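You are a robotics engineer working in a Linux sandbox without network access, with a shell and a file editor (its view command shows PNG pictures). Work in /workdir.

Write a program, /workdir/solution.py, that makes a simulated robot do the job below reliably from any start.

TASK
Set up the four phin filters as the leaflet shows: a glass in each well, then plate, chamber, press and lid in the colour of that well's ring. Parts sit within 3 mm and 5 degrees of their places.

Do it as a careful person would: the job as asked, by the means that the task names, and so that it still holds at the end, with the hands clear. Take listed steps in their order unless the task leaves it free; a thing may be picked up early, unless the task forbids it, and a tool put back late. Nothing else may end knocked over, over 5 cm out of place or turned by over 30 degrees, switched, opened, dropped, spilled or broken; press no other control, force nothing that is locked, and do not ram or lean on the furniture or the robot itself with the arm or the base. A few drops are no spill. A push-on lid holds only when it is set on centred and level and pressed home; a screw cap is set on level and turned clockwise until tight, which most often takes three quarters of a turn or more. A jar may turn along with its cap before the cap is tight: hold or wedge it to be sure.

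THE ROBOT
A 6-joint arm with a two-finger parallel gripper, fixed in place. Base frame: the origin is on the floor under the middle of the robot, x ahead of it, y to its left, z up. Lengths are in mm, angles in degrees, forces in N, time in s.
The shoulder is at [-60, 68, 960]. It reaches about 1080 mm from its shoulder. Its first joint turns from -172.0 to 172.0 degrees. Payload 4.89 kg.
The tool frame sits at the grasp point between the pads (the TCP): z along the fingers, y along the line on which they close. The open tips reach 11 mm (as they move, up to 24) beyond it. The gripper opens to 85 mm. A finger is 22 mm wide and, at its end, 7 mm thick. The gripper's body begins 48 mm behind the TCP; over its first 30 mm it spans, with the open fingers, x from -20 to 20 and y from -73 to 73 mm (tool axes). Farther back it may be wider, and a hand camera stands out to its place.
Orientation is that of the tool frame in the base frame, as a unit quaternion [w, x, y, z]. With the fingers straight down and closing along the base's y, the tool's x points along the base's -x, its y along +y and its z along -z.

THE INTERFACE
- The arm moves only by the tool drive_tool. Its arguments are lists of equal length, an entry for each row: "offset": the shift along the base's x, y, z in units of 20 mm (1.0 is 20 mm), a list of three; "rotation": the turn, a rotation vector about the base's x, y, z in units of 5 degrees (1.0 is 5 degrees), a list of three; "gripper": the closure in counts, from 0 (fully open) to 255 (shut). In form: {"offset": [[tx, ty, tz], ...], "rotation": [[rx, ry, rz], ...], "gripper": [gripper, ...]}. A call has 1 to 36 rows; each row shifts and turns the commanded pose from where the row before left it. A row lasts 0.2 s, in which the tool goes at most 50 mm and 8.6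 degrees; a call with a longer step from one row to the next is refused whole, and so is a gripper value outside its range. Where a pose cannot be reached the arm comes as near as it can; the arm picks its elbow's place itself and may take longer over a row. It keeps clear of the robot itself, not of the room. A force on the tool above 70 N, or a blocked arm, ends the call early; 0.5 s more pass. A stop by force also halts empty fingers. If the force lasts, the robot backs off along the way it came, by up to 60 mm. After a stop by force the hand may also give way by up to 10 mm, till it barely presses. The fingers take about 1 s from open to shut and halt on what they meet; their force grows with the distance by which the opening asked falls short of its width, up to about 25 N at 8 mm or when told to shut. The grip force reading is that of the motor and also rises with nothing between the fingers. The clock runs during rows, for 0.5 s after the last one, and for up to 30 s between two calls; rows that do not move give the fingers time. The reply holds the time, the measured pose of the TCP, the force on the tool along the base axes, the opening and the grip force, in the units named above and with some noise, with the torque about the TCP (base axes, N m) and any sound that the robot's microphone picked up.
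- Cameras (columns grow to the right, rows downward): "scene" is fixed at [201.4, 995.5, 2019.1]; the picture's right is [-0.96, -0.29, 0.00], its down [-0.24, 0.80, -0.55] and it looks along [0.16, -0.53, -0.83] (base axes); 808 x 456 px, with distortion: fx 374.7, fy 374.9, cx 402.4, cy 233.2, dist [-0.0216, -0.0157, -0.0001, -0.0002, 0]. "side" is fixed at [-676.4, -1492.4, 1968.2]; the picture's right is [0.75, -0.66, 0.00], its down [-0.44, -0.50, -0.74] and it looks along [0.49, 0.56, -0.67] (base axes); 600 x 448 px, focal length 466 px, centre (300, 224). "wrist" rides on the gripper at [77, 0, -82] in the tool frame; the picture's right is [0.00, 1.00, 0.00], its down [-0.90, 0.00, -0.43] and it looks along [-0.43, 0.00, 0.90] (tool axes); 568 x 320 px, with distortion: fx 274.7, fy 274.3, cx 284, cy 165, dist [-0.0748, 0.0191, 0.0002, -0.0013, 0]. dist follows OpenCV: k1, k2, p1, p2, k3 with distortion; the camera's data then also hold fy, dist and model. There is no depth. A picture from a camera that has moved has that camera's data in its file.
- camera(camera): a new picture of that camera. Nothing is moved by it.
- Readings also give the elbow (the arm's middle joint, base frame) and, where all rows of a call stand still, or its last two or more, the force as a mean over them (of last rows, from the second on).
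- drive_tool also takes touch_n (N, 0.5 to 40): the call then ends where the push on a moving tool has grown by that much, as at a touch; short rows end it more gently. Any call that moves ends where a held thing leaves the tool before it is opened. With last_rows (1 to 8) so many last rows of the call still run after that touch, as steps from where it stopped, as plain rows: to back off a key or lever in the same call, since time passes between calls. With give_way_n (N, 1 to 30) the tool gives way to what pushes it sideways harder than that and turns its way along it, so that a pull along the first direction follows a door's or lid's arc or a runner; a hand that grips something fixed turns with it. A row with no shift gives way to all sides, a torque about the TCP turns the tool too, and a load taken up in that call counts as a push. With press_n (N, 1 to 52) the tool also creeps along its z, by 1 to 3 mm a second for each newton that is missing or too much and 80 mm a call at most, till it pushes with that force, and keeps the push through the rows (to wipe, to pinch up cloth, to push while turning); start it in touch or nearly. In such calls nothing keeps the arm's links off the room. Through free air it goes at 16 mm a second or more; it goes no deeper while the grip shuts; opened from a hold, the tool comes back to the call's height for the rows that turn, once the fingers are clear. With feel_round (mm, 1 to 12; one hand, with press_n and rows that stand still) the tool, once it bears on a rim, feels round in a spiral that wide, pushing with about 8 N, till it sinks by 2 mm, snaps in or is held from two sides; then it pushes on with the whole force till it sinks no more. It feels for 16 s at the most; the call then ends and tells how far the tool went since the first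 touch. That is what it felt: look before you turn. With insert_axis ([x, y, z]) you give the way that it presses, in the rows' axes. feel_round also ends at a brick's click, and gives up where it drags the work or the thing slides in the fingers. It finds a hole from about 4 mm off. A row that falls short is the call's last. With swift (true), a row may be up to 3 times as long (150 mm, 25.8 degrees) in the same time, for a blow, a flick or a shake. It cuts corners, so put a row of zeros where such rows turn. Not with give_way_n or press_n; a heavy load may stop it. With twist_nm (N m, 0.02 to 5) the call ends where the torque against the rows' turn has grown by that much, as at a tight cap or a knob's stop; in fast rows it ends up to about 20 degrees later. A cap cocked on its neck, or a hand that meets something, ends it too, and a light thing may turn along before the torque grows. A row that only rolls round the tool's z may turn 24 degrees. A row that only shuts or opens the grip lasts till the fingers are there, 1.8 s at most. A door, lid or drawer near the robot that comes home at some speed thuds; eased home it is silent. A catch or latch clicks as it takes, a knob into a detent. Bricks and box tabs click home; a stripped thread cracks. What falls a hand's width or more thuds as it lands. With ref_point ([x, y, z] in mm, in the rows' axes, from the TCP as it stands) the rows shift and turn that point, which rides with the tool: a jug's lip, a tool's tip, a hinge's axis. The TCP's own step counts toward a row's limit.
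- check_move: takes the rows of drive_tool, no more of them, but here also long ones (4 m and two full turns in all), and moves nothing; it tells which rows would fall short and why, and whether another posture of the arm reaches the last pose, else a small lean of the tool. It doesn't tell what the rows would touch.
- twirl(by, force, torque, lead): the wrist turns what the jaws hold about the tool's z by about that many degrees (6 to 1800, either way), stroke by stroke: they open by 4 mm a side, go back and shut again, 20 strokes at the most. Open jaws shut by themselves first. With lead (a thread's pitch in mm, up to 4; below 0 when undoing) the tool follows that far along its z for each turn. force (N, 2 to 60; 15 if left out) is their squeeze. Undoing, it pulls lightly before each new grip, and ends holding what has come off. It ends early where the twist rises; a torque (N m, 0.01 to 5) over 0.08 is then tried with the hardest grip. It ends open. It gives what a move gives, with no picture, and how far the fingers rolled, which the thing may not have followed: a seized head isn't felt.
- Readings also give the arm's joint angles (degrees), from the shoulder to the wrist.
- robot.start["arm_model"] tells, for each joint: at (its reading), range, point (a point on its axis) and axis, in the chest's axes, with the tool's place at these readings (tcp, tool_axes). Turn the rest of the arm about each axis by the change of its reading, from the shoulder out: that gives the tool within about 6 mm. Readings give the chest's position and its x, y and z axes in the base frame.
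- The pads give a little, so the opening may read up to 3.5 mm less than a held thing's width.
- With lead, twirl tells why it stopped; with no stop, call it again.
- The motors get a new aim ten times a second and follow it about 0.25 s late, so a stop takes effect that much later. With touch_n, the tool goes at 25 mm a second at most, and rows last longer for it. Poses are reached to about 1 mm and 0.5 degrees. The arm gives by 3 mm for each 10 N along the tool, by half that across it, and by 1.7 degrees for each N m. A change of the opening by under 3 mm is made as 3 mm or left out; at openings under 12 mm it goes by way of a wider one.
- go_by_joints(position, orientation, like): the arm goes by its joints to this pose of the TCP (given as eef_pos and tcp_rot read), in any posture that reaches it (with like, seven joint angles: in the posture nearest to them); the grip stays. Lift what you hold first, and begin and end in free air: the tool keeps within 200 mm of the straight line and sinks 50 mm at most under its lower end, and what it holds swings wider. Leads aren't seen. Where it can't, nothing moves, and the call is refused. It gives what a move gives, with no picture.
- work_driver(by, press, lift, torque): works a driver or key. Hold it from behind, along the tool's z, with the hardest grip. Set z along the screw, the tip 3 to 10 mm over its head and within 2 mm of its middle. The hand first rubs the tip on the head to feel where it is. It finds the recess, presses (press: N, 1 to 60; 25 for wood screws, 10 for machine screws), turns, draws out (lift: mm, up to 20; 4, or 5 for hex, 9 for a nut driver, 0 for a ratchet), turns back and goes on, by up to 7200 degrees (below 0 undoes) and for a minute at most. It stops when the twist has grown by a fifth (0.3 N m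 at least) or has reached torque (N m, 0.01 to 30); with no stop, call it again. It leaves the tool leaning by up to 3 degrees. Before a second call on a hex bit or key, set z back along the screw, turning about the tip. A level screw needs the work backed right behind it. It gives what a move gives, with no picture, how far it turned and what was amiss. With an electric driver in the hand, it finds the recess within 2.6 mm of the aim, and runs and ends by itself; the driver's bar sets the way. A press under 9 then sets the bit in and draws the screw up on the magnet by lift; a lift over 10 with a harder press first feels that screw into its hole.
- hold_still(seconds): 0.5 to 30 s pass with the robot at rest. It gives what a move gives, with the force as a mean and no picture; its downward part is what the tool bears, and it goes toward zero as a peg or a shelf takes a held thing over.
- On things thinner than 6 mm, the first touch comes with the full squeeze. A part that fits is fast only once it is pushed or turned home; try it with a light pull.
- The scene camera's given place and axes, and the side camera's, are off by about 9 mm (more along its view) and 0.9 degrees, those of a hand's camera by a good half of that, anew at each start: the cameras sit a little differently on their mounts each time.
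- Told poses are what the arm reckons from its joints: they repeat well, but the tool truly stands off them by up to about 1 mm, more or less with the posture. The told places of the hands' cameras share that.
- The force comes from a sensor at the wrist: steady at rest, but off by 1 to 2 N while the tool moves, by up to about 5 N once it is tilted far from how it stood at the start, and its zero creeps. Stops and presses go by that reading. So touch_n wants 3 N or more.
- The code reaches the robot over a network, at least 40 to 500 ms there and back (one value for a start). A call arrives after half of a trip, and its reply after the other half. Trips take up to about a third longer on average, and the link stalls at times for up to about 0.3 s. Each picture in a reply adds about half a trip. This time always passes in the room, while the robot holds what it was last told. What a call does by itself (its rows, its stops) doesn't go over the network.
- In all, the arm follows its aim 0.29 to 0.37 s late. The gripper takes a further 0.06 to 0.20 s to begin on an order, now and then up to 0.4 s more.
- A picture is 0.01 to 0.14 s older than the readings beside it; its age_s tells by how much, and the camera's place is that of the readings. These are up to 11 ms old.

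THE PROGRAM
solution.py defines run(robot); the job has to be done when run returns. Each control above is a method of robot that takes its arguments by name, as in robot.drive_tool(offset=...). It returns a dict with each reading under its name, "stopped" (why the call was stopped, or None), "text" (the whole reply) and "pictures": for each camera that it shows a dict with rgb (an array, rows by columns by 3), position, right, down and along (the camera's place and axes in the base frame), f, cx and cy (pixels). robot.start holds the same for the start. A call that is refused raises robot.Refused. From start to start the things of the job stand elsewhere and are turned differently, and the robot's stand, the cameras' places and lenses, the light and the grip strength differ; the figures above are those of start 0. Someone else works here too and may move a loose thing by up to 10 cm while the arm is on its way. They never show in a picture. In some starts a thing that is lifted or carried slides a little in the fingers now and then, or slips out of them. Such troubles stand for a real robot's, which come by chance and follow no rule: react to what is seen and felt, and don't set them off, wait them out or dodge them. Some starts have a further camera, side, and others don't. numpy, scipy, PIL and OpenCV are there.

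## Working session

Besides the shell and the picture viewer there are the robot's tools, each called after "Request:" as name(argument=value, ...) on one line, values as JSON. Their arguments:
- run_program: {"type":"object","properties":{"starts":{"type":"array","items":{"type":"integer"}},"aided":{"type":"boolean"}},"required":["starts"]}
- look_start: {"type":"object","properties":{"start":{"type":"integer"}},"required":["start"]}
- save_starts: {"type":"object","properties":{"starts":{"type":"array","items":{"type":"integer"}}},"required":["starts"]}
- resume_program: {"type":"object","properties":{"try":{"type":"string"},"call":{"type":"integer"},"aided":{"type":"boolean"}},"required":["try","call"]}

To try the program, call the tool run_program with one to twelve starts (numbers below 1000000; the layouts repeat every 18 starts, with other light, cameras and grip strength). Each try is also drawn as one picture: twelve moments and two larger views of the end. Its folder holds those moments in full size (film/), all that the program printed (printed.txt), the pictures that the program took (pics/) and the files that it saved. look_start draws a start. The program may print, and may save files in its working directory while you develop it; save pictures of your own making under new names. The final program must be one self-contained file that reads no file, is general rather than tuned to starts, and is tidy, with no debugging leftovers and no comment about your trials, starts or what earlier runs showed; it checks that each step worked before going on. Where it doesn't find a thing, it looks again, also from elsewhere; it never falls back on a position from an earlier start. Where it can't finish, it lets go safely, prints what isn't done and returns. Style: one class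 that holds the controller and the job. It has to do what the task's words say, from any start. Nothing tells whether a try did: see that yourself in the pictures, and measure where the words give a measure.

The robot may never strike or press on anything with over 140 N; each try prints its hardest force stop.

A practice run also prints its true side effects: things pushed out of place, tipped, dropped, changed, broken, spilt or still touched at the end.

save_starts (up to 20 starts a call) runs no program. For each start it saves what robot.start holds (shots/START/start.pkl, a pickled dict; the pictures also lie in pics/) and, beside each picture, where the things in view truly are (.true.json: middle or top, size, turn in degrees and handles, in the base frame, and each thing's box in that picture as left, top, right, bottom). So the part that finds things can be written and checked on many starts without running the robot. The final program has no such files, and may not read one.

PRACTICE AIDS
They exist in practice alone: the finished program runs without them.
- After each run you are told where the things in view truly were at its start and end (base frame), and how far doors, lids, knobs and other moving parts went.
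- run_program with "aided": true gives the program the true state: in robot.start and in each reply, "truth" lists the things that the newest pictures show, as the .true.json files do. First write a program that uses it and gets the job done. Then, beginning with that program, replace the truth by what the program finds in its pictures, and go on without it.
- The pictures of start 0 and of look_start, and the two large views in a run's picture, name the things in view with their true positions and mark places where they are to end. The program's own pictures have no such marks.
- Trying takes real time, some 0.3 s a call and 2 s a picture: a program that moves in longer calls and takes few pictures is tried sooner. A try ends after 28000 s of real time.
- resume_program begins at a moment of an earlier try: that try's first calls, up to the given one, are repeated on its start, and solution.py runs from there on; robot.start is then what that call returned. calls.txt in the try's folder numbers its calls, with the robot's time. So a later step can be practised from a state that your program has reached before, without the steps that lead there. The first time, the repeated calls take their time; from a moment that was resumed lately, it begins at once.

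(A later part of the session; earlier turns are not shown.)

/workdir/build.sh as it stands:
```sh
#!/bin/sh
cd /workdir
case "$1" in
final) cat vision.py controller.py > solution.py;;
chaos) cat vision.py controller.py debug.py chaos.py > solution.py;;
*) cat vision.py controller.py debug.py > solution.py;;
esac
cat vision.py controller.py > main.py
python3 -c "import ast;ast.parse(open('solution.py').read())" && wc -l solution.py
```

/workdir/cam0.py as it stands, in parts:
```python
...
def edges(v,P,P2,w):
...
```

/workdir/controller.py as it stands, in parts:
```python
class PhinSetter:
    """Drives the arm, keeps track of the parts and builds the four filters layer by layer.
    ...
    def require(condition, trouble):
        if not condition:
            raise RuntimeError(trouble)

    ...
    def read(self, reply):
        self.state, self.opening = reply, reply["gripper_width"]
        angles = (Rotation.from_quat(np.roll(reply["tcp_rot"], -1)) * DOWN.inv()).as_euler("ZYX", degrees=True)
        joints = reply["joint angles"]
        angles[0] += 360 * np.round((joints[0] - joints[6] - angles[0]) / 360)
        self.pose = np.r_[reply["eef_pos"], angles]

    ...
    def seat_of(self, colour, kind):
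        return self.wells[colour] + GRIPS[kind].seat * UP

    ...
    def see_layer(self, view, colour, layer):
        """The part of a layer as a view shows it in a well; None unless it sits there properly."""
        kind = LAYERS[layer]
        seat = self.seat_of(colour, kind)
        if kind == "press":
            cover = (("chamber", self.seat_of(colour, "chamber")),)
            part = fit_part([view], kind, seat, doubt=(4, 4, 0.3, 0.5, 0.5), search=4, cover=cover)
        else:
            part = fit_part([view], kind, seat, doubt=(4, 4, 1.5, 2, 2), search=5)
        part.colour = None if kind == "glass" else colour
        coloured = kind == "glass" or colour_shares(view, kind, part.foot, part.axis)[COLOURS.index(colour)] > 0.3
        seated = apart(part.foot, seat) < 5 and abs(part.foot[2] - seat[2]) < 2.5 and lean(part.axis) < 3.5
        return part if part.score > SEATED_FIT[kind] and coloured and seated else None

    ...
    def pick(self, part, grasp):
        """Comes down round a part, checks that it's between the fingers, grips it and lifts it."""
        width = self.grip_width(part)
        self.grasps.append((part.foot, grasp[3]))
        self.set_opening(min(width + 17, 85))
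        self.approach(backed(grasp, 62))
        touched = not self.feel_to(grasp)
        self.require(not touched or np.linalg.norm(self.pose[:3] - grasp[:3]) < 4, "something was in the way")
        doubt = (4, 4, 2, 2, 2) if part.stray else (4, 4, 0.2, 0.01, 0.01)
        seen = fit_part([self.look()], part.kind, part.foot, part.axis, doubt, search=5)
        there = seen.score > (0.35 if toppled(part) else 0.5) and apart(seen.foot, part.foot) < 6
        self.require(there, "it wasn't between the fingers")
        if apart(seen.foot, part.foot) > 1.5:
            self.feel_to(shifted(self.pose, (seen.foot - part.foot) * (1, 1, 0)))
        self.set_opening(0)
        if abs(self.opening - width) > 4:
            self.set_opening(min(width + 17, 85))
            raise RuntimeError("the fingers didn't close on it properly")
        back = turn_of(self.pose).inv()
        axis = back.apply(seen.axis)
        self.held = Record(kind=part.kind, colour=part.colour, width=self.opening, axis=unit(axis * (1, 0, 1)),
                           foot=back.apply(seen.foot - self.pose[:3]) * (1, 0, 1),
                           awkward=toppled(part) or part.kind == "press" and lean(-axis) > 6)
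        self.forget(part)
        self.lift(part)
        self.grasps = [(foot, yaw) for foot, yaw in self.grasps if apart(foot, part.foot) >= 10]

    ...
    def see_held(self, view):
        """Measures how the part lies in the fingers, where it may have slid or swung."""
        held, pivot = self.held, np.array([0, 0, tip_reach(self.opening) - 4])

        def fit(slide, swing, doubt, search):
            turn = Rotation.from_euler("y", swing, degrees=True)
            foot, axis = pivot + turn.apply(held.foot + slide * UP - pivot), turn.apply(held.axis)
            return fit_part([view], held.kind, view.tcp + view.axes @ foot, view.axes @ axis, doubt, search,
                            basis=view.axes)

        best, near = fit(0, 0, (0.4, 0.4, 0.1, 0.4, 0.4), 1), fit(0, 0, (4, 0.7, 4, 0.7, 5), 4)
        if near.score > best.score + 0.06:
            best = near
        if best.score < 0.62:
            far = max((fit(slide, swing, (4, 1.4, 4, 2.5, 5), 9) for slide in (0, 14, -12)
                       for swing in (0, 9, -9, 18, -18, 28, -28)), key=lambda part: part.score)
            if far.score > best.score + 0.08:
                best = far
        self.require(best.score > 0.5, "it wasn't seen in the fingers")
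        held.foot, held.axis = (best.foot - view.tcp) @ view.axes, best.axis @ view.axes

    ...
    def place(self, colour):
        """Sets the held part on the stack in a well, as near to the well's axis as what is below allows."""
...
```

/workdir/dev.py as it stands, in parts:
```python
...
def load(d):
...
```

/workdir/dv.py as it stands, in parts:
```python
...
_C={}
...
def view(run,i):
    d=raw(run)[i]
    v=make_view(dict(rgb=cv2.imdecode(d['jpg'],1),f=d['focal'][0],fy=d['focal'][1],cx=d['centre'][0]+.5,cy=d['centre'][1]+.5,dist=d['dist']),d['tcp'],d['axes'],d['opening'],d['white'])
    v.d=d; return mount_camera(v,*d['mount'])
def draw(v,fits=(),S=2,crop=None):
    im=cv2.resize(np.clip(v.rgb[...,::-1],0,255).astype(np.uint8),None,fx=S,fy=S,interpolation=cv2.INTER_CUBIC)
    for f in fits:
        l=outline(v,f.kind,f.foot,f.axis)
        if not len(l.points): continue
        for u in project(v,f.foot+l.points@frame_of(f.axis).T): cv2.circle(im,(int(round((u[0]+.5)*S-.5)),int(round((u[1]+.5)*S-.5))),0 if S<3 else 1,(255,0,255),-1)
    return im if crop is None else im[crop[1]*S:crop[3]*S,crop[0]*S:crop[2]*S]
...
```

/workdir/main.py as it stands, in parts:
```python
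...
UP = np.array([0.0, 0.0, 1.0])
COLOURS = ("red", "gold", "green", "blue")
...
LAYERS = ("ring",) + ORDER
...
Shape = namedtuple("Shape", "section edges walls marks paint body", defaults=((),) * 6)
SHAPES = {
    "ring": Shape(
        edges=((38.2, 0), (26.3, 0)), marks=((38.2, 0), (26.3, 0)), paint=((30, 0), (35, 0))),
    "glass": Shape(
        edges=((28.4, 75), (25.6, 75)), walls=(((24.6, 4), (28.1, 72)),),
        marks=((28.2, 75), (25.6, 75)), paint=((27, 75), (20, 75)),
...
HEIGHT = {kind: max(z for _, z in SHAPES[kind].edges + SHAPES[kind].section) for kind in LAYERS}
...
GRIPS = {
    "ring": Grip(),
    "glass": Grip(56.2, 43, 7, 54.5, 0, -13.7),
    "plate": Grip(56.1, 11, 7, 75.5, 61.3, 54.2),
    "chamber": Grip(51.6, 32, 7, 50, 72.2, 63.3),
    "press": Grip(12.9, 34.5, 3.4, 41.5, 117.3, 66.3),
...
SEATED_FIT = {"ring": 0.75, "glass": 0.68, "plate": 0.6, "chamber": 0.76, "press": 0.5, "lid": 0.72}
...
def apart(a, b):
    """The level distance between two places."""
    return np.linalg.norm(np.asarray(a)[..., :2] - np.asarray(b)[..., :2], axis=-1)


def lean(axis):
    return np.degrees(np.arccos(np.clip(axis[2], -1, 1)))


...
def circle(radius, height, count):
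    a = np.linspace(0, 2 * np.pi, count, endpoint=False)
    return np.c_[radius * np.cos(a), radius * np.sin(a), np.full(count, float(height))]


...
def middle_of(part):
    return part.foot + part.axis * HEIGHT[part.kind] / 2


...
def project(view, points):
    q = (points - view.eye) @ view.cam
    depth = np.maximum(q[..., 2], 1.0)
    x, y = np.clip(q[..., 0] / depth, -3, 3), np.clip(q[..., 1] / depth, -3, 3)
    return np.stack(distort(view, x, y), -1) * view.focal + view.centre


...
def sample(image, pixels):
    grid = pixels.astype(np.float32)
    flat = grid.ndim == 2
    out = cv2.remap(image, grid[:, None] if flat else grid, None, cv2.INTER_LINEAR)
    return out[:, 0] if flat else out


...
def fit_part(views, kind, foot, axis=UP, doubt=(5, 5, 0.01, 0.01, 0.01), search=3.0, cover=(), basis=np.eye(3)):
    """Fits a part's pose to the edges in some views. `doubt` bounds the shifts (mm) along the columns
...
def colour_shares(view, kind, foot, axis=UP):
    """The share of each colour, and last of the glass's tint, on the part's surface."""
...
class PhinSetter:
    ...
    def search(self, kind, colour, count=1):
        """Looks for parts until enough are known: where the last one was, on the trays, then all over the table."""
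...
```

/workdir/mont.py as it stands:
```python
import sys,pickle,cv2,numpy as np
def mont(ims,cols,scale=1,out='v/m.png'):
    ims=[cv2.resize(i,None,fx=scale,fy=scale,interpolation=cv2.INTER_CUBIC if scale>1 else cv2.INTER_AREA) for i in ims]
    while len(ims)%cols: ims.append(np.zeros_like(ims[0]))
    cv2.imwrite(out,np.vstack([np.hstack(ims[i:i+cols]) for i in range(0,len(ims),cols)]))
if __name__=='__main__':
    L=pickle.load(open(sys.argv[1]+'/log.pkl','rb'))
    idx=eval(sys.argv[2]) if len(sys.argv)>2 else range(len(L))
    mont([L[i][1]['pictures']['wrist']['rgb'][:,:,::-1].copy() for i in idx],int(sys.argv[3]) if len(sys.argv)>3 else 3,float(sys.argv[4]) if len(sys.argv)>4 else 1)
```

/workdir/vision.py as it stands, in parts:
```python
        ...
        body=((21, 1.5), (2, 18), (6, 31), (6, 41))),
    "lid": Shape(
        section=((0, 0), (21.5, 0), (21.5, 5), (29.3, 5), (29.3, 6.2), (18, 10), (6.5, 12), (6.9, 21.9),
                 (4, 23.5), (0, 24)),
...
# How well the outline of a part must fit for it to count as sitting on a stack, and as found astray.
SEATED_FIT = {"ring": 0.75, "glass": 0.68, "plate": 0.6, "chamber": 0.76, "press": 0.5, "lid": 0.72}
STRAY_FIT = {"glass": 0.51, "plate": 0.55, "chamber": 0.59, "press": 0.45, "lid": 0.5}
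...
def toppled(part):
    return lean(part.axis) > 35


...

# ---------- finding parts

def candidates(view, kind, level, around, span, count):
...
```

```bash
cd /workdir && for f in runs/01[79]_*/log.txt runs/02*/log.txt; do grep -q "layer [a-z]* press NO" $f && { echo "== $f"; grep -E "layer [a-z]* press" $f | awk '{printf "%s %s %s sc=%s | ", $2,$4,$6,$(NF-2)} END{print ""}'; }; done; ls runs/020_start8307; sed -n 60,100p debug.py; cat dv.py | head -40
```

```text
== runs/017_start105/log.txt
p79 red NO sc=0.48 | p80 red ok sc=0.57 | p85 gold ok sc=0.62 | p92 green ok sc=0.57 | p97 blue ok sc=0.51 | 
== runs/017_start111/log.txt
p80 red ok sc=0.53 | p85 gold ok sc=0.64 | p92 green ok sc=0.55 | p97 blue NO sc=0.47 | p98 blue ok sc=0.60 | 
== runs/020_start3302/log.txt
p80 red NO sc=0.44 | p81 red ok sc=0.59 | p86 blue ok sc=0.55 | p93 green ok sc=0.64 | p98 gold ok sc=0.61 | 
== runs/020_start8307/log.txt
p79 red NO sc=0.49 | p80 red ok sc=0.50 | p85 gold ok sc=0.64 | p89 blue NO sc=0.37 | p90 blue NO sc=0.37 | p91 blue NO sc=0.28 | p92 red ok sc=0.56 | p93 gold ok sc=0.60 | p103 green ok sc=0.51 | p108 blue ok sc=0.52 | p129 red ok sc=0.57 | p130 gold ok sc=0.59 | 
== runs/022_start50/log.txt
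p156 red NO sc=0.46 | p157 red ok sc=0.54 | p164 green ok sc=0.53 | p169 blue ok sc=0.52 | p190 red ok sc=0.54 | 
== runs/022_start51/log.txt
p113 red ok sc=0.56 | p118 gold ok sc=0.64 | p122 green NO sc=0.32 | p123 green NO sc=0.46 | p124 green NO sc=0.42 | p129 red ok sc=0.62 | p130 gold ok sc=0.70 | p139 green ok sc=0.61 | p144 blue ok sc=0.66 | 
== runs/022_start52/log.txt
p113 red ok sc=0.60 | p118 gold ok sc=0.67 | p122 green NO sc=0.34 | p123 green NO sc=0.43 | p124 green NO sc=0.43 | p129 red ok sc=0.68 | p130 gold ok sc=0.73 | p139 green ok sc=0.67 | p144 blue ok sc=0.58 | 
== runs/022_start53/log.txt
p104 red NO sc=0.34 | p105 red NO sc=0.38 | p106 red NO sc=0.28 | p120 gold ok sc=0.62 | p127 green ok sc=0.61 | p132 blue ok sc=0.62 | p137 red NO sc=0.42 | p138 red ok sc=0.52 | 
== runs/022_start54/log.txt
p127 red ok sc=0.63 | p131 blue NO sc=0.45 | p132 blue NO sc=0.48 | p133 blue NO sc=0.30 | p138 red ok sc=0.69 | p145 blue ok sc=0.69 | p150 gold ok sc=0.70 | p157 green ok sc=0.66 | 
calls.txt
film
film.png
log.txt
pics
printed.txt
solution.py
views.pkl
@_hook
def _attempt(self, go, step, *a):
    def wrapped(*b):
        try: step(*b)
        except Exception as e:
            _say(self, 'TROUBLE', traceback.extract_tb(e.__traceback__)[-2].name, b, repr(e)[:110], loud=True); _say(self, 'loose', ' '.join(_name(p) for p in self.loose)); raise
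    r = go(wrapped, *a); _say(self, '==', getattr(step, '__name__', ''), a, r, list(self.layers.values())); return r
@_hook
def _check_new_layer(self, go, colour):
    n = self.layers[colour]; r = go()
    if r and n == self.layers[colour]: _say(self, 'RESEAT', colour, ORDER[n], loud=True)
    return r
def run(robot):
    job = PhinSetter(robot); t0 = time.time()
    try: job.run()
    except Exception as e: print(traceback.format_exc()[-20 if "enough" in str(e) else -900:]); _LOG.append(traceback.format_exc())
    print('layers', list(job.layers.values()), 'sim %.0f real %.0f pics %d' % (job.state['time_s'], time.time() - t0, len(_PICS)))
    open('log.txt', 'w').write('\n'.join(_LOG) + '\n'); pickle.dump(_PICS, open('views.pkl', 'wb'))
import pickle,sys,glob,time
import numpy as np, cv2
from main import *
from mont import mont
np.set_printoptions(suppress=True,linewidth=200,precision=2)
_C={}
def raw(run):
    if run not in _C: _C[run]=pickle.load(open(glob.glob(f'runs/{run.split("/")[0]}/views.pkl')[0],'rb'))
    return _C[run]
def view(run,i):
    d=raw(run)[i]
    v=make_view(dict(rgb=cv2.imdecode(d['jpg'],1),f=d['focal'][0],fy=d['focal'][1],cx=d['centre'][0]+.5,cy=d['centre'][1]+.5,dist=d['dist']),d['tcp'],d['axes'],d['opening'],d['white'])
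    v.d=d; return mount_camera(v,*d['mount'])
def draw(v,fits=(),S=2,crop=None):
    im=cv2.resize(np.clip(v.rgb[...,::-1],0,255).astype(np.uint8),None,fx=S,fy=S,interpolation=cv2.INTER_CUBIC)
    for f in fits:
        l=outline(v,f.kind,f.foot,f.axis)
        if not len(l.points): continue
        for u in project(v,f.foot+l.points@frame_of(f.axis).T): cv2.circle(im,(int(round((u[0]+.5)*S-.5)),int(round((u[1]+.5)*S-.5))),0 if S<3 else 1,(255,0,255),-1)
    return im if crop is None else im[crop[1]*S:crop[3]*S,crop[0]*S:crop[2]*S]
def show(run,idx,cols=3,scale=1):
    ims=[]
    for i in idx:
        im=draw(view(run,i),S=1); cv2.putText(im,str(i),(5,20),0,.7,(255,255,255),2); ims.append(im)
    mont(ims,cols,scale)
if __name__=='__main__': show(sys.argv[1],eval(sys.argv[2]),int(sys.argv[3]) if len(sys.argv)>3 else 3,float(sys.argv[4]) if len(sys.argv)>4 else 1)
```

```bash
cd /workdir && cat > t39.py <<'E'
from dv import *
import re,main,os
from multiprocessing import Pool
P=SHAPES['press']
SHAPES['knob']=Shape(section=P.section,edges=((5.55,41.9),(6.45,30.1)),walls=P.walls[1:])
SHAPES['knob1']=Shape(section=P.section,edges=((5.55,41.9),))
def work(f):
    run=f.split('/')[1]; rows=[]; L=[]
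    for l in open(f):
        m=re.search(r' p(\d+) layer (\S+) (chamber|press) (ok|NO) ',l)
        if m: L.append((int(m[1]),m[2],m[3],m[4]))
    for k,(i,c,kind,res) in enumerate(L):
        v=view(run,i)
        if kind=='chamber':
            if res=='NO' or v.d['layers'][c]!=2: continue
            there=False
        else:
            there=any(j-i in(0,1,2) and (cc,kk,r)==(c,'press','ok') for j,cc,kk,r in L)
        w=v.d['wells'][c]; seat=w+GRIPS['press'].seat*UP; cover=(('chamber',w+GRIPS['chamber'].seat*UP),)
        s=[fit_part([v],k_,seat,doubt=(4,4,.3,.5,.5),search=4,cover=cover) for k_ in('press','knob','knob1')]
        rows.append((there,run,i,c,[p.score for p in s],[float(apart(middle_of(Record(kind='press',foot=p.foot,axis=p.axis)),seat)) for p in s]))
    import dv; dv._C.clear()
    return rows
if __name__=='__main__':
    F=[f for f in sorted(glob.glob('runs/01[79]_*/log.txt')+glob.glob('runs/02*/log.txt')) if os.path.exists(f[:-7]+'views.pkl')]
    R=sum(Pool(min(os.cpu_count(),6)).map(work,F),[]); pickle.dump(R,open('knob.pkl','wb'))
    for n,name in enumerate(('press','knob','knob1')):
        a=sorted((r for r in R if r[0]),key=lambda r:r[4][n]); b=sorted((r for r in R if not r[0]),key=lambda r:-r[4][n])
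        print(name,len(a),len(b))
        print('  there ',[('%.2f'%r[4][n],r[1][4:],r[2],r[3]) for r in a[:6]],'median %.2f'%np.median([r[4][n] for r in a]),'off max %.1f'%max(r[5][n] for r in a))
        print('  absent',[('%.2f'%r[4][n],r[1][4:],r[2],r[3]) for r in b[:6]],'median %.2f'%np.median([r[4][n] for r in b]))
E
time python3 t39.py
```

```text
press 145 138
  there  [('0.42', 'start53', 137, 'red'), ('0.44', 'start3302', 80, 'red'), ('0.46', 'start50', 156, 'red'), ('0.47', 'start111', 97, 'blue'), ('0.48', 'start105', 79, 'red'), ('0.49', 'start8307', 79, 'red')] median 0.61 off max 2.5
  absent [('0.55', 'start110', 68, 'gold'), ('0.53', 'start106', 63, 'gold'), ('0.52', 'start12311', 63, 'gold'), ('0.52', 'start52', 98, 'gold'), ('0.51', 'start101', 64, 'gold'), ('0.50', 'start2301', 69, 'gold')] median 0.38
knob 145 138
  there  [('0.64', 'start53', 137, 'red'), ('0.67', 'start7306', 91, 'green'), ('0.67', 'start104', 88, 'red'), ('0.68', 'start104', 100, 'green'), ('0.68', 'start5304', 106, 'blue'), ('0.68', 'start110', 88, 'green')] median 0.72 off max 2.9
  absent [('0.39', 'start52', 103, 'green'), ('0.38', 'start4303', 69, 'gold'), ('0.37', 'start109', 63, 'gold'), ('0.36', 'start3302', 65, 'green'), ('0.35', 'start2301', 69, 'gold'), ('0.35', 'start104', 78, 'gold')] median 0.24
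knob1 145 138
  there  [('0.52', 'start8307', 130, 'gold'), ('0.54', 'start8307', 93, 'gold'), ('0.56', 'start8307', 79, 'red'), ('0.57', 'start50', 190, 'red'), ('0.58', 'start3302', 98, 'gold'), ('0.58', 'start50', 156, 'red')] median 0.82 off max 3.0
  absent [('0.40', 'start54', 122, 'gold'), ('0.38', 'start4303', 69, 'gold'), ('0.37', 'start2301', 69, 'gold'), ('0.35', 'start52', 98, 'gold'), ('0.35', 'start106', 63, 'gold'), ('0.33', 'start104', 83, 'blue')] median 0.20
real	0m12.789s
user	0m21.133s
sys	0m2.039s
```

```bash
cd /workdir && cat > t40.py <<'E'
from dv import *
import re,main,os
from multiprocessing import Pool
def work(f):
    run=f.split('/')[1]; rows=[]
    for l in open(f):
        m=re.search(r' p(\d+) layer (\S+) (\S+) ok ',l)
        if not m: continue
        i,c,kind=int(m[1]),m[2],m[3]; v=view(run,i); k=LAYERS.index(kind); n=v.d['layers'][c]
        tests=[(True,kind)]
        if kind=='chamber' and n==4: tests.append((False,'lid'))
        elif kind=='press': tests=[(False,'lid')]
        elif kind in('ring','glass','plate'): tests.append((False,LAYERS[k+1]))
        for there,kd in tests:
            if kd=='ring': continue
            seat=v.d['wells'][c]+GRIPS[kd].seat*UP
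            p=fit_part([v],kd,seat,doubt=(4,4,1.5,2,2),search=5)
            col=kd=='glass' or colour_shares(v,kd,p.foot,p.axis)[COLOURS.index(c)]>.3
            seated=apart(p.foot,seat)<5 and abs(p.foot[2]-seat[2])<2.5 and lean(p.axis)<3.5
            rows.append((there,kd,run,i,c,p.score,bool(col and seated),bool(v.d['held'])))
    import dv; dv._C.clear()
    return rows
if __name__=='__main__':
    F=[f for f in sorted(glob.glob('runs/01[79]_*/log.txt')+glob.glob('runs/02*/log.txt')) if os.path.exists(f[:-7]+'views.pkl')]
    R=sum(Pool(min(os.cpu_count(),6)).map(work,F),[]); pickle.dump(R,open('lay2.pkl','wb'))
    for kd in('glass','plate','chamber','lid'):
        a=sorted((r for r in R if r[0] and r[1]==kd),key=lambda r:r[5]); b=sorted((r for r in R if not r[0] and r[1]==kd and r[6]),key=lambda r:-r[5])
        print(kd,SEATED_FIT[kd],len(a),len(b))
        print('  there ',[('%.2f'%r[5],r[2][4:],r[3],r[4],int(r[7])) for r in a[:5]],'median %.2f'%np.median([r[5] for r in a]))
        print('  absent',[('%.2f'%r[5],r[2][4:],r[3],r[4],int(r[7])) for r in b[:5]],'median %.2f'%np.median([r[5] for r in b] or [0]))
    K=pickle.load(open('knob.pkl','rb')); d=np.array([r[5] for r in K if r[0]])
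    print(np.percentile(d,[50,90,97,100],axis=0))
E
time python3 t40.py
```

```text
glass 0.68 276 25
  there  [('0.81', 'start102', 89, 'gold', 1), ('0.82', 'start50', 36, 'gold', 1), ('0.82', 'start10309', 37, 'gold', 1), ('0.83', 'start53', 36, 'gold', 1), ('0.84', 'start3302', 48, 'gold', 1)] median 0.92
  absent [('0.36', 'start4303', 22, 'red', 1), ('0.36', 'start8307', 17, 'green', 1), ('0.35', 'start202', 22, 'red', 1), ('0.35', 'start5304', 28, 'blue', 1), ('0.35', 'start1300', 22, 'red', 1)] median 0.34
plate 0.6 286 18
  there  [('0.61', 'start10309', 72, 'red', 1), ('0.64', 'start8307', 72, 'red', 1), ('0.64', 'start53', 43, 'green', 0), ('0.64', 'start53', 93, 'green', 1), ('0.65', 'start50', 105, 'gold', 0)] median 0.77
  absent [('0.36', 'start110', 46, 'blue', 1), ('0.36', 'start107', 47, 'blue', 1), ('0.36', 'start6305', 33, 'blue', 0), ('0.36', 'start53', 46, 'blue', 1), ('0.35', 'start51', 19, 'blue', 0)] median 0.35
chamber 0.76 403 51
  there  [('0.76', 'start53', 130, 'blue', 1), ('0.77', 'start50', 79, 'green', 0), ('0.78', 'start50', 177, 'green', 1), ('0.79', 'start111', 75, 'blue', 0), ('0.79', 'start54', 140, 'blue', 0)] median 0.86
  absent [('0.63', 'start12311', 61, 'gold', 1), ('0.63', 'start51', 101, 'green', 1), ('0.62', 'start107', 62, 'gold', 1), ('0.62', 'start109', 38, 'gold', 0), ('0.61', 'start109', 43, 'green', 0)] median 0.49
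lid 0.72 267 62
  there  [('0.78', 'start53', 165, 'gold', 0), ('0.79', 'start8307', 142, 'red', 0), ('0.80', 'start8307', 144, 'gold', 0), ('0.80', 'start111', 103, 'green', 0), ('0.80', 'start55', 134, 'gold', 0)] median 0.87
  absent [('0.65', 'start3302', 106, 'gold', 1), ('0.64', 'start51', 129, 'red', 0), ('0.63', 'start102', 146, 'gold', 1), ('0.62', 'start100', 103, 'green', 1), ('0.62', 'start55', 122, 'gold', 0)] median 0.55
[[0.82 0.73 0.69]
 [1.46 1.39 1.33]
 [2.01 1.89 1.65]
 [2.48 2.92 3.04]]
real	0m33.968s
user	1m2.684s
sys	0m3.766s
```

```bash
cd /workdir && grep -E "layer [a-z]* (chamber|lid|plate) NO" runs/01[2-9]_*/log.txt runs/02*/log.txt | python3 -c "
import sys,re
R=[]
for l in sys.stdin:
    m=re.search(r'runs/(\S+)/log.txt:\s*\S+ p(\d+) layer (\S+) (\S+) NO d \[(.*?)\] lean (\S+) sc (\S+)',l)
    if m and float(m[7])>{'chamber':.64,'lid':.64,'plate':.48}[m[4]]: R.append((m[4],float(m[7]),m[1],int(m[2]),m[3],m[5],m[6]))
for r in sorted(R,reverse=True): print(*r)
import pickle; pickle.dump(R,open('no.pkl','wb'))
"
cat > t41.py <<'E'
from dv import *
import os
R=sorted(pickle.load(open('no.pkl','rb')),reverse=True); ims=[]
for kd,sc,run,i,c,_,_ in R:
    if not os.path.exists(f'runs/{run}/views.pkl'): continue
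    try:
        v=view(run,i); u=project(v,v.d['wells'][c]+(GRIPS[kd].seat+HEIGHT[kd])*UP).astype(int)
    except Exception as e: continue
    im=np.pad(draw(v,S=1),((90,90),(90,90),(0,0)))[u[1]+10:u[1]+170,u[0]+10:u[0]+170].copy()
    cv2.putText(im,f'{kd[:2]} {sc} {run[:3]}/{run[9:]} {i}',(2,12),0,.38,(255,255,255),1); ims.append(im)
mont(ims[:40],8,1.15)
E
python3 t41.py
```

```text
lid 0.7 022_start55 138 red  0.7 -0.9  1.  2.5
lid 0.67 014_start32 220 green -0.2 -4.7  3.9 4.4
lid 0.66 022_start55 140 red  2.5 -2.4  3.9 3.3
lid 0.66 014_start32 776 green -0.2 -4.4  3.8 3.9
lid 0.66 014_start32 478 green  0.3 -4.7  3.8 2.6
lid 0.65 014_start32 738 green -0.2 -4.5  3.6 2.8
chamber 0.76 014_start28 114 red  0.3 -0.1  0.5 0.3
chamber 0.76 014_start28 94 red 0.7 0.1 0.6 0.1
chamber 0.76 012_start9 284 red 0.5 0.1 0.  0.3
chamber 0.76 012_start9 241 red 0.6 0.1 0.2 0.3
chamber 0.76 012_start9 186 red 0.5 0.1 0.4 0.1
chamber 0.76 012_start9 175 red  0.3 -0.2  0.3 0.4
chamber 0.76 012_start9 153 red 0.8 0.1 0.4 0.2
chamber 0.76 012_start9 131 red  0.5 -0.   0.2 0.2
chamber 0.76 012_start6 103 red  0.6 -0.2  0.5 0.5
chamber 0.76 012_start15 292 gold  0.6 -0.6  0.4 0.1
chamber 0.76 012_start15 248 gold  0.3 -0.3  0.6 0.4
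chamber 0.76 012_start15 237 gold  0.8 -0.4  0.6 0.1
chamber 0.76 012_start15 193 gold  0.3 -0.3  0.4 0.2
chamber 0.76 012_start15 127 gold  0.4 -0.4  0.6 0.2
chamber 0.76 012_start10 243 blue -0.2  0.2  0.6 0.2
chamber 0.76 012_start10 231 green -0.  -0.2  0.6 0.2
chamber 0.76 012_start10 218 red  0.2 -0.5  0.5 0.2
chamber 0.76 012_start10 132 green  0.1 -0.2  0.7 0.2
chamber 0.76 012_start10 119 red  0.2 -0.1  0.9 0.1
chamber 0.76 012_start10 110 green  0.1 -0.3  0.7 0.2
chamber 0.76 012_start10 100 blue -0.3  0.2  0.9 0.1
chamber 0.76 012_start10 88 green  0.1 -0.3  0.7 0.2
chamber 0.76 012_start0 210 red 0.1 0.1 0.6 0.4
chamber 0.76 012_start0 134 red -0.   0.1  0.6 0.2
chamber 0.75 022_start53 111 red 0.1 0.5 0.7 0.2
chamber 0.75 020_start8307 95 blue  0.2 -0.4  0.4 0.5
chamber 0.75 015_start45 205 gold  2.1 -4.6  0.2 1.1
chamber 0.75 015_start44 94 green 0.4 0.  0.1 0.5
chamber 0.75 015_start40 616 gold  1.3 -0.8  0.6 0.3
chamber 0.75 015_start40 107 blue 0.7 0.1 0.6 0.2
chamber 0.75 012_start9 296 gold 0.3 0.5 0.5 0.1
chamber 0.75 012_start9 253 gold 0.5 0.2 0.4 0.4
chamber 0.75 012_start9 230 red  0.5 -0.   0.4 0.5
chamber 0.75 012_start9 220 gold 0.1 0.3 0.3 0.3
chamber 0.75 012_start9 209 gold 0.2 0.4 0.4 0.2
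chamber 0.75 012_start9 197 red 0.6 0.  0.4 0.3
chamber 0.75 012_start9 164 red 0.6 0.3 0.4 0.2
chamber 0.75 012_start9 142 red 0.6 0.2 0.4 0.4
chamber 0.75 012_start9 120 red  0.6 -0.1  0.2 0.4
chamber 0.75 012_start9 96 red 0.7 0.1 0.4 0.3
chamber 0.75 012_start6 303 red  0.5 -0.4  0.  0.4
chamber 0.75 012_start6 292 red  0.5 -0.4  0.5 0.5
chamber 0.75 012_start6 238 gold 0.2 0.5 0.2 0.2
chamber 0.75 012_start6 215 red  0.4 -0.1  0.1 0.3
chamber 0.75 012_start6 204 red  0.5 -0.3  0.3 0.4
chamber 0.75 012_start6 193 red  0.6 -0.   0.5 0.3
chamber 0.75 012_start6 171 red  0.5 -0.2  0.3 0.3
chamber 0.75 012_start6 160 red  0.2 -0.2  0.2 0.4
chamber 0.75 012_start6 149 red  0.6 -0.2  0.4 0.5
chamber 0.75 012_start6 138 red  0.2 -0.2  0.3 0.4
chamber 0.75 012_start6 116 green  0.3 -0.5  0.4 0.3
chamber 0.75 012_start6 92 red  0.4 -0.1  0.3 0.4
chamber 0.75 012_start15 270 gold  0.4 -0.3  0.8 0.2
chamber 0.75 012_start15 216 green -0.2 -0.3  0.5 0.4
chamber 0.75 012_start15 205 green -0.3 -0.3  0.5 0.5
chamber 0.75 012_start15 183 green -0.2  0.   0.5 0.4
chamber 0.75 012_start15 161 green -0.2 -0.5  0.5 0.5
chamber 0.75 012_start15 151 blue 0.4 0.  0.3 0.3
chamber 0.75 012_start15 138 gold  0.5 -0.5  0.8 0.2
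chamber 0.75 012_start15 116 gold  0.4 -0.3  0.5 0.2
chamber 0.75 012_start15 106 green -0.3 -0.1  0.4 0.3
chamber 0.75 012_start15 94 blue  0.5 -0.1  0.5 0.4
chamber 0.75 012_start10 297 green  0.4 -0.2  0.8 0.0
chamber 0.75 012_start10 286 green  0.3 -0.1  0.6 0.2
chamber 0.75 012_start10 276 blue -0.2  0.2  0.8 0.3
chamber 0.75 012_start10 265 blue -0.2  0.1  0.8 0.3
chamber 0.75 012_start10 254 blue -0.1  0.3  0.7 0.1
chamber 0.75 012_start10 207 red  0.  -0.2  0.8 0.2
chamber 0.75 012_start10 198 green  0.3 -0.2  0.7 0.1
chamber 0.75 012_start10 185 red  0.1 -0.4  0.7 0.2
chamber 0.75 012_start10 177 blue -0.3  0.2  0.7 0.2
chamber 0.75 012_start10 144 blue -0.   0.1  0.8 0.4
chamber 0.75 012_start0 262 red 0.2 0.1 0.5 0.3
chamber 0.75 012_start0 221 red -0.   0.3  0.5 0.3
chamber 0.75 012_start0 199 red  0.1 -0.   0.6 0.5
chamber 0.75 012_start0 188 red -0.  -0.1  0.7 0.5
chamber 0.75 012_start0 177 red 0.1 0.  0.5 0.4
chamber 0.75 012_start0 166 red  0.2 -0.1  0.7 0.4
chamber 0.75 012_start0 113 red  0.1 -0.   0.5 0.5
chamber 0.74 022_start50 142 red  0.3 -0.7  0.5 0.2
chamber 0.74 022_start50 90 red  0.4 -0.3  0.3 0.1
chamber 0.74 015_start45 335 gold  2.  -4.8  0.3 1.1
chamber 0.74 012_start9 273 red 0.6 0.2 0.1 0.4
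chamber 0.74 012_start9 110 blue  0.3 -0.3  0.2 0.6
chamber 0.74 012_start6 281 red  0.  -0.2  0.3 0.5
chamber 0.74 012_start6 259 red  0.5 -0.3  0.1 0.3
chamber 0.74 012_start6 248 red  0.7 -0.5  0.1 0.5
chamber 0.74 012_start6 226 red  0.3 -0.2  0.1 0.4
chamber 0.74 012_start6 182 red  0.4 -0.2  0.4 0.5
chamber 0.74 012_start15 281 gold  0.4 -0.1  0.5 0.2
chamber 0.74 012_start15 261 blue  0.3 -0.1  0.3 0.6
chamber 0.74 012_start15 81 gold  0.7 -0.3  0.7 0.2
chamber 0.74 012_start10 165 green  0.2 -0.1  0.6 0.2
chamber 0.74 012_start10 155 blue -0.1  0.3  0.7 0.1
chamber 0.74 012_start0 148 blue -0.3  0.4  0.5 0.3
chamber 0.74 012_start0 90 red 0.1 0.1 0.4 0.3
chamber 0.73 022_start50 129 red  0.5 -0.4  0.6 0.2
chamber 0.73 012_start15 227 green -0.4 -0.1  0.4 0.4
chamber 0.73 012_start15 172 green -0.2 -0.3  0.5 0.5
chamber 0.72 022_start50 103 red  0.5 -0.3  0.6 0.1
chamber 0.72 012_start6 270 red  0.3 -0.1  0.  0.3
chamber 0.72 012_start6 127 red  0.3 -0.1  0.3 0.2
chamber 0.71 022_start50 116 red  0.1 -0.5  0.4 0.2
chamber 0.71 014_start25 106 green -4.2  3.2  1.4 1.2
chamber 0.68 022_start54 98 gold -2.8 -0.6  0.1 0.0
chamber 0.68 014_start25 125 green -4.   3.3  1.4 0.9
chamber 0.66 014_start25 152 green -1.5  3.2 -1.  0.5
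chamber 0.65 014_start25 136 green -1.8  3.7  0.4 1.0
```

View /workdir/v/m.png

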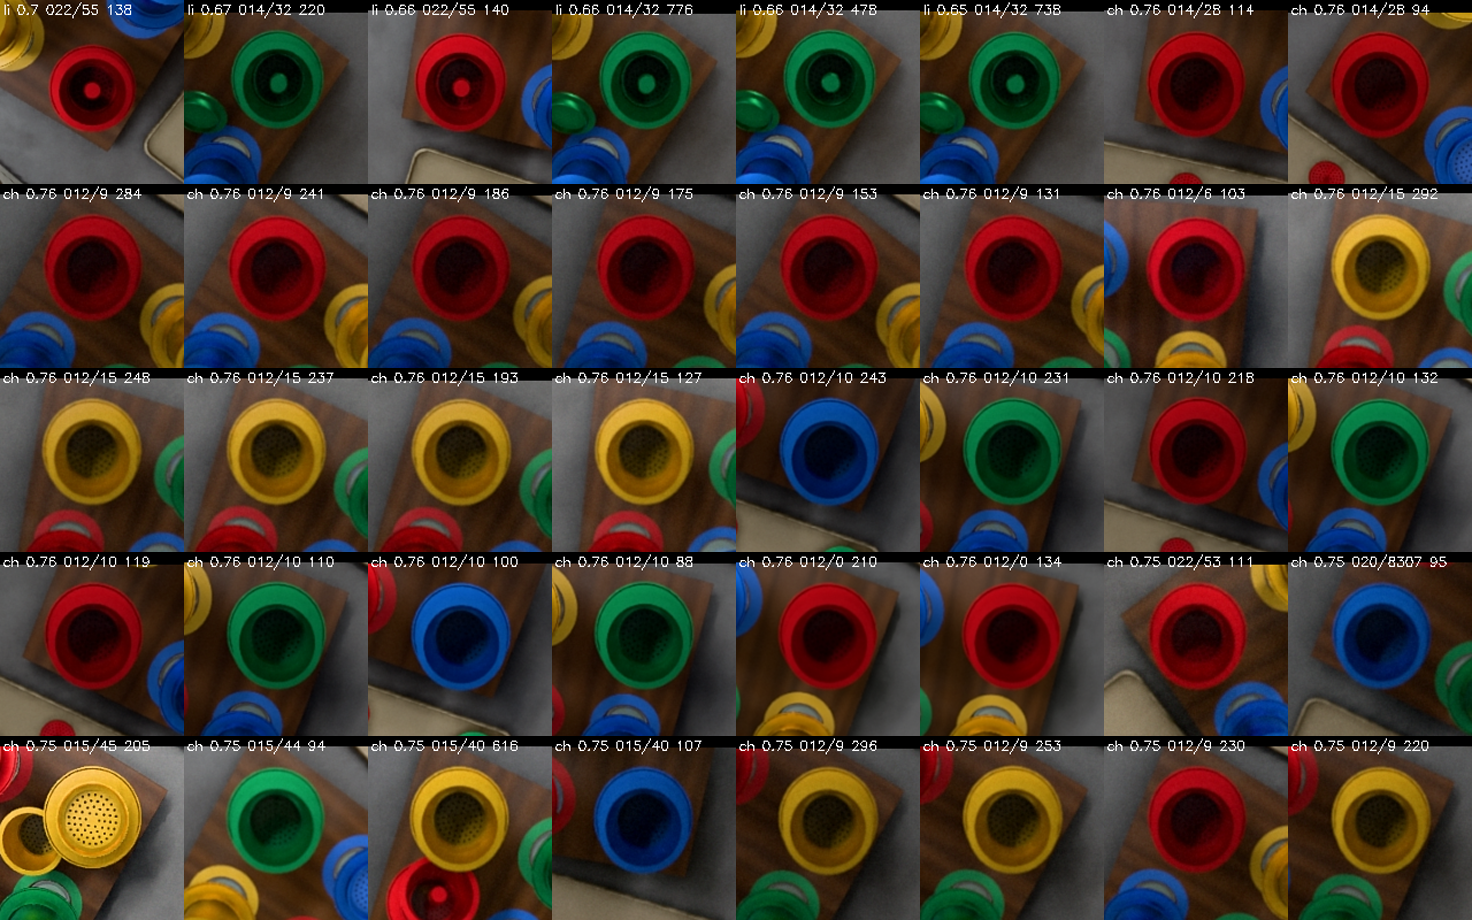

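```bash
cd /workdir && cat > t42.py <<'E'
from dv import *
import re,main,os
from multiprocessing import Pool
C=SHAPES['chamber']; Ld=SHAPES['lid']
SHAPES['rim']=Shape(section=C.section,edges=C.edges[:2])
def dark(v,p):
    a=p.foot+circle(8,54,12); b=p.foot+circle(25.8,54,24)
    g=v.rgb.max(2); return float(np.median(sample(g,project(v,a)))/np.median(sample(g,project(v,b))))
def knob(v,p):
    a=p.foot+circle(3,24,12); b=p.foot+circle(20,9,24)
    g=v.rgb.max(2); return float(sample(v.classes,project(v,a)).sum(1).mean())
def work(f):
    run=f.split('/')[1]; rows=[]; L=[]
    for l in open(f):
        m=re.search(r' p(\d+) layer (\S+) (\S+) (ok|NO) d \[(.*?)\] lean (\S+) sc (\S+)',l)
        if m: L.append((int(m[1]),m[2],m[3],m[4],np.hypot(*map(float,m[5].split()[:2])),float(m[7])))
    seen=0
    for i,c,kind,res,off,sc in L:
        if kind=='chamber':
            there=res=='ok' or sc>.7 and off<1.6
        elif kind=='plate' and res=='ok': there=False
        else: continue
        seen+=1
        if run[:3] in('012','014','015') and res=='ok' and seen%4: continue
        try: v=view(run,i)
        except Exception: continue
        if kind=='chamber' and not there and v.d['layers'][c]>2: continue
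        w=v.d['wells'][c]; seat=w+GRIPS['chamber'].seat*UP; cover=(('plate',w+GRIPS['plate'].seat*UP),)
        s=[fit_part([v],'chamber',seat,doubt=(4,4,1.5,2,2),search=5),fit_part([v],'chamber',seat,doubt=(4,4,1.5,2,2),search=5,cover=cover),fit_part([v],'rim',seat,doubt=(4,4,1.5,2,2),search=5)]
        rows.append((there,run,i,c,[p.score for p in s],[(float(apart(middle_of(Record(kind='chamber',foot=p.foot,axis=p.axis)),seat)),bool(apart(p.foot,seat)<5 and abs(p.foot[2]-seat[2])<2.5 and lean(p.axis)<3.5)) for p in s],dark(v,s[0]),bool(v.d['held'])))
    import dv; dv._C.clear()
    return rows
if __name__=='__main__':
    F=[f for f in sorted(glob.glob('runs/01[24579]_*/log.txt')+glob.glob('runs/02*/log.txt')) if os.path.exists(f[:-7]+'views.pkl')]
    R=sum(Pool(min(os.cpu_count(),6)).map(work,F),[]); pickle.dump(R,open('ch.pkl','wb'))
    for n,name in enumerate(('now','cover','rim')):
        a=sorted((r for r in R if r[0]),key=lambda r:r[4][n]); b=sorted((r for r in R if not r[0] and r[5][n][1]),key=lambda r:-r[4][n])
        print(name,len(a),len(b),'unseated',sum(not r[5][n][1] for r in a),'off',np.percentile([r[5][n][0] for r in a],[50,90,99,100]))
        print('  there ',[('%.2f'%r[4][n],r[1][:3]+r[1][9:],r[2],int(r[7])) for r in a[:6]],'median %.2f'%np.median([r[4][n] for r in a]))
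        print('  absent',[('%.2f'%r[4][n],r[1][:3]+r[1][9:],r[2],'%.1f'%r[5][n][0]) for r in b[:7]],'median %.2f'%np.median([r[4][n] for r in b]))
    print('dark',np.percentile([r[6] for r in R if r[0]],[0,50,99,100]),np.percentile([r[6] for r in R if not r[0]],[0,1,50,100]))
E
time python3 t42.py
```

```text
now 703 208 unseated 0 off [0.48 0.84 1.29 2.17]
  there  [('0.71', '02250', 116, 0), ('0.72', '02250', 103, 0), ('0.72', '0126', 127, 0), ('0.72', '0126', 270, 0), ('0.73', '01215', 227, 0), ('0.73', '02250', 129, 0)] median 0.86
  absent [('0.75', '01545', 205, '5.1'), ('0.74', '01545', 335, '5.2'), ('0.71', '01425', 106, '5.2'), ('0.68', '02254', 98, '2.9'), ('0.68', '01425', 125, '5.2'), ('0.67', '01421', 121, '5.1'), ('0.66', '01425', 152, '3.6')] median 0.53
cover 703 203 unseated 0 off [0.48 0.84 1.29 2.17]
  there  [('0.71', '02250', 116, 0), ('0.72', '02250', 103, 0), ('0.72', '0126', 127, 0), ('0.72', '0126', 270, 0), ('0.73', '01215', 227, 0), ('0.73', '02250', 129, 0)] median 0.86
  absent [('0.75', '01545', 205, '5.1'), ('0.74', '01545', 335, '5.2'), ('0.71', '01425', 106, '5.2'), ('0.68', '02254', 98, '2.9'), ('0.68', '01425', 125, '5.2'), ('0.67', '01421', 121, '5.1'), ('0.66', '01425', 152, '3.6')] median 0.52
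rim 703 198 unseated 0 off [0.48 0.83 1.24 2.17]
  there  [('0.71', '02250', 116, 0), ('0.72', '02250', 103, 0), ('0.72', '0126', 127, 0), ('0.72', '0126', 270, 0), ('0.73', '01215', 227, 0), ('0.73', '02250', 129, 0)] median 0.86
  absent [('0.75', '01545', 205, '5.1'), ('0.74', '01545', 335, '5.2'), ('0.71', '01425', 106, '5.2'), ('0.68', '02254', 98, '2.9'), ('0.68', '01425', 125, '5.2'), ('0.67', '01421', 121, '5.1'), ('0.66', '01425', 152, '3.6')] median 0.52
dark [0.08 0.16 0.29 0.39] [0.74 0.91 1.16 1.59]
real	1m3.835s
user	1m44.906s
sys	0m3.803s
```

```bash
cd /workdir && cp vision.py vision_v3.py && cp controller.py controller_v3.py && python3 - <<'E'
v=open('vision.py').read(); c=open('controller.py').read()
def rep(s,a,b):
    assert s.count(a)==1,a
    return s.replace(a,b)
v=rep(v,'''    "lid": Shape(
''','''    "press knob": Shape(
        section=((0, 30), (6.45, 30), (6.45, 40), (5.55, 42), (0, 42)),
        edges=((5.55, 41.9), (6.45, 30.1)), walls=(((6.45, 31), (6.45, 40)),)),
    "lid": Shape(
''')
v=rep(v,'SEATED_FIT = {"ring": 0.75, "glass": 0.68, "plate": 0.6, "chamber": 0.76, "press": 0.5, "lid": 0.72}',
 'SEATED_FIT = {"ring": 0.75, "glass": 0.68, "plate": 0.54, "chamber": 0.64, "press": 0.52, "lid": 0.68}')
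v=rep(v,'''# ---------- finding parts
''','''def hollow(view, foot):
    """Whether the view looks into the dark bore of a chamber that stands at a place."""
    bore, rim = (np.median(sample(view.rgb, project(view, foot + circle(r, HEIGHT["chamber"], 24))).max(1))
                 for r in (12, 25.8))
    return bore < 0.55 * rim


# ---------- finding parts
''')
c=rep(c,'''        seat = self.seat_of(colour, kind)
        if kind == "press":
            cover = (("chamber", self.seat_of(colour, "chamber")),)
            part = fit_part([view], kind, seat, doubt=(4, 4, 0.3, 0.5, 0.5), search=4, cover=cover)
        else:
            part = fit_part([view], kind, seat, doubt=(4, 4, 1.5, 2, 2), search=5)
''','''        seat, chamber = self.seat_of(colour, kind), self.seat_of(colour, "chamber")
        if kind == "press":
            doubt, cover = (4, 4, 0.3, 0.5, 0.5), (("chamber", chamber),)
            part = fit_part([view], kind, seat, doubt=doubt, search=4, cover=cover)
            part.score = fit_part([view], "press knob", seat, doubt=doubt, search=4).score
        else:
            part = fit_part([view], kind, seat, doubt=(4, 4, 1.5, 2, 2), search=5)
        if kind in ("chamber", "lid") and hollow(view, chamber) != (kind == "chamber"):
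            return None
''')
c=rep(c,'''        there = seen.score > (0.35 if toppled(part) else 0.5) and apart(seen.foot, part.foot) < 6
        self.require(there, "it wasn't between the fingers")
''','''        least = 0.35 if toppled(part) or part.kind == "plate" else 0.5
        self.require(seen.score > least and apart(seen.foot, part.foot) < 6, "it wasn't between the fingers")
''')
c=rep(c,'''        self.require(best.score > 0.5, "it wasn't seen in the fingers")''','''        self.require(best.score > (0.45 if held.kind == "plate" else 0.5), "it wasn't seen in the fingers")''')
open('vision.py','w').write(v); open('controller.py','w').write(c)
E
./build.sh final && cat > t43.py <<'E'
from dv import *
import re,main,os
from multiprocessing import Pool
def ratio(view,foot):
    b,r=(np.median(sample(view.rgb,project(view,foot+circle(r,54,24))).max(1)) for r in (12,25.8)); return float(b/r)
def work(f):
    run=f.split('/')[1]; rows=[]; L=[]
    for l in open(f):
        m=re.search(r' p(\d+) layer (\S+) (\S+) (ok|NO) d \[(.*?)\] lean (\S+) sc (\S+)',l)
        if m: L.append((int(m[1]),m[2],m[3],m[4],np.hypot(*map(float,m[5].split()[:2])),float(m[7])))
    old=run[:3] in('012','014','015')
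    for k,(i,c,kind,res,off,sc) in enumerate(L):
        if kind in('ring','glass') and res=='ok' and k%3 or old and res=='ok' and k%5: continue
        try: v=view(run,i)
        except Exception: continue
        J=PhinSetter.__new__(PhinSetter); J.wells=v.d['wells']; n=LAYERS.index(kind)
        rt=ratio(v,J.seat_of(c,'chamber'))
        rows.append(('same',run,i,c,kind,res,sc,bool(J.see_layer(v,c,n)),rt))
        if res=='ok' and n<5:
            nxt=n+1+(kind=='chamber' and v.d['layers'][c]==4)
            rows.append(('next',run,i,c,LAYERS[nxt],'NO',sc,bool(J.see_layer(v,c,nxt)),rt))
    import dv; dv._C.clear()
    return rows
if __name__=='__main__':
    F=[f for f in sorted(glob.glob('runs/01[24579]_*/log.txt')+glob.glob('runs/02*/log.txt')) if os.path.exists(f[:-7]+'views.pkl')]
    R=sum(Pool(min(os.cpu_count(),6)).map(work,F),[]); pickle.dump(R,open('all.pkl','wb'))
    from collections import Counter
    for k,n in sorted(Counter((r[0],r[4],r[5],r[7]) for r in R).items()): print(k,n)
    for kd in('plate','chamber','press','lid'): print(kd,np.percentile([r[8] for r in R if r[0]=='same' and r[4]==kd and r[5]=='ok'],[0,1,50,99,100]))
    for r in R:
        if (r[5]=='ok')!=r[7] and not(r[4]=='chamber' and r[5]=='NO' and r[6]>.7): print(r)
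E
time python3 t43.py
```

```text
1292 solution.py
('next', 'chamber', 'NO', False) 334
('next', 'glass', 'NO', False) 85
('next', 'lid', 'NO', False) 303
('next', 'plate', 'NO', False) 86
('next', 'press', 'NO', False) 414
('same', 'chamber', 'NO', False) 184
('same', 'chamber', 'NO', True) 101
('same', 'chamber', 'ok', True) 558
('same', 'glass', 'NO', False) 118
('same', 'glass', 'ok', True) 86
('same', 'lid', 'NO', False) 60
('same', 'lid', 'ok', True) 303
('same', 'plate', 'NO', False) 90
('same', 'plate', 'ok', True) 334
('same', 'press', 'NO', False) 441
('same', 'press', 'NO', True) 7
('same', 'press', 'ok', True) 159
('same', 'ring', 'ok', True) 85
plate [0.97 1.02 1.24 1.46 1.53]
chamber [0.11 0.13 0.21 0.34 0.39]
press [0.13 0.13 0.22 0.31 0.32]
lid [0.84 0.86 0.97 1.11 1.13]
('same', '015_start36', 140, 'red', 'press', 'NO', 0.5, True, 0.13503850996494293)
('same', '017_start105', 79, 'red', 'press', 'NO', 0.48, True, 0.2678254544734955)
('same', '017_start111', 97, 'blue', 'press', 'NO', 0.47, True, 0.19819021224975586)
('same', '020_start3302', 80, 'red', 'press', 'NO', 0.44, True, 0.2466527223587036)
('same', '020_start8307', 79, 'red', 'press', 'NO', 0.49, True, 0.21893426775932312)
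('same', '022_start50', 156, 'red', 'press', 'NO', 0.46, True, 0.26478496193885803)
('same', '022_start53', 137, 'red', 'press', 'NO', 0.42, True, 0.27194744348526)
real	0m58.962s
user	1m42.814s
sys	0m5.294s
```

```bash
cd /workdir && ./build.sh final && awk 'length>120' solution.py; diff final_023.py solution.py; cp solution.py final_024.py; md5sum solution.py
```

```text
1292 solution.py
53a54,56
>     "press knob": Shape(
>         section=((0, 30), (6.45, 30), (6.45, 40), (5.55, 42), (0, 42)),
>         edges=((5.55, 41.9), (6.45, 30.1)), walls=(((6.45, 31), (6.45, 40)),)),
80c83
< SEATED_FIT = {"ring": 0.75, "glass": 0.68, "plate": 0.6, "chamber": 0.76, "press": 0.5, "lid": 0.72}
---
> SEATED_FIT = {"ring": 0.75, "glass": 0.68, "plate": 0.54, "chamber": 0.64, "press": 0.52, "lid": 0.68}
439a443,449
> def hollow(view, foot):
>     """Whether the view looks into the dark bore of a chamber that stands at a place."""
>     bore, rim = (np.median(sample(view.rgb, project(view, foot + circle(r, HEIGHT["chamber"], 24))).max(1))
>                  for r in (12, 25.8))
>     return bore < 0.55 * rim
> 
> 
834c844
<         seat = self.seat_of(colour, kind)
---
>         seat, chamber = self.seat_of(colour, kind), self.seat_of(colour, "chamber")
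836,837c846,848
<             cover = (("chamber", self.seat_of(colour, "chamber")),)
<             part = fit_part([view], kind, seat, doubt=(4, 4, 0.3, 0.5, 0.5), search=4, cover=cover)
---
>             doubt, cover = (4, 4, 0.3, 0.5, 0.5), (("chamber", chamber),)
>             part = fit_part([view], kind, seat, doubt=doubt, search=4, cover=cover)
>             part.score = fit_part([view], "press knob", seat, doubt=doubt, search=4).score
839a851,852
>         if kind in ("chamber", "lid") and hollow(view, chamber) != (kind == "chamber"):
>             return None
1073,1074c1086,1087
<         there = seen.score > (0.35 if toppled(part) else 0.5) and apart(seen.foot, part.foot) < 6
<         self.require(there, "it wasn't between the fingers")
---
>         least = 0.35 if toppled(part) or part.kind == "plate" else 0.5
>         self.require(seen.score > least and apart(seen.foot, part.foot) < 6, "it wasn't between the fingers")
1131c1144
<         self.require(best.score > 0.5, "it wasn't seen in the fingers")
---
>         self.require(best.score > (0.45 if held.kind == "plate" else 0.5), "it wasn't seen in the fingers")
a5d931ec7e22413645e1e8dc2324273e  solution.py
```

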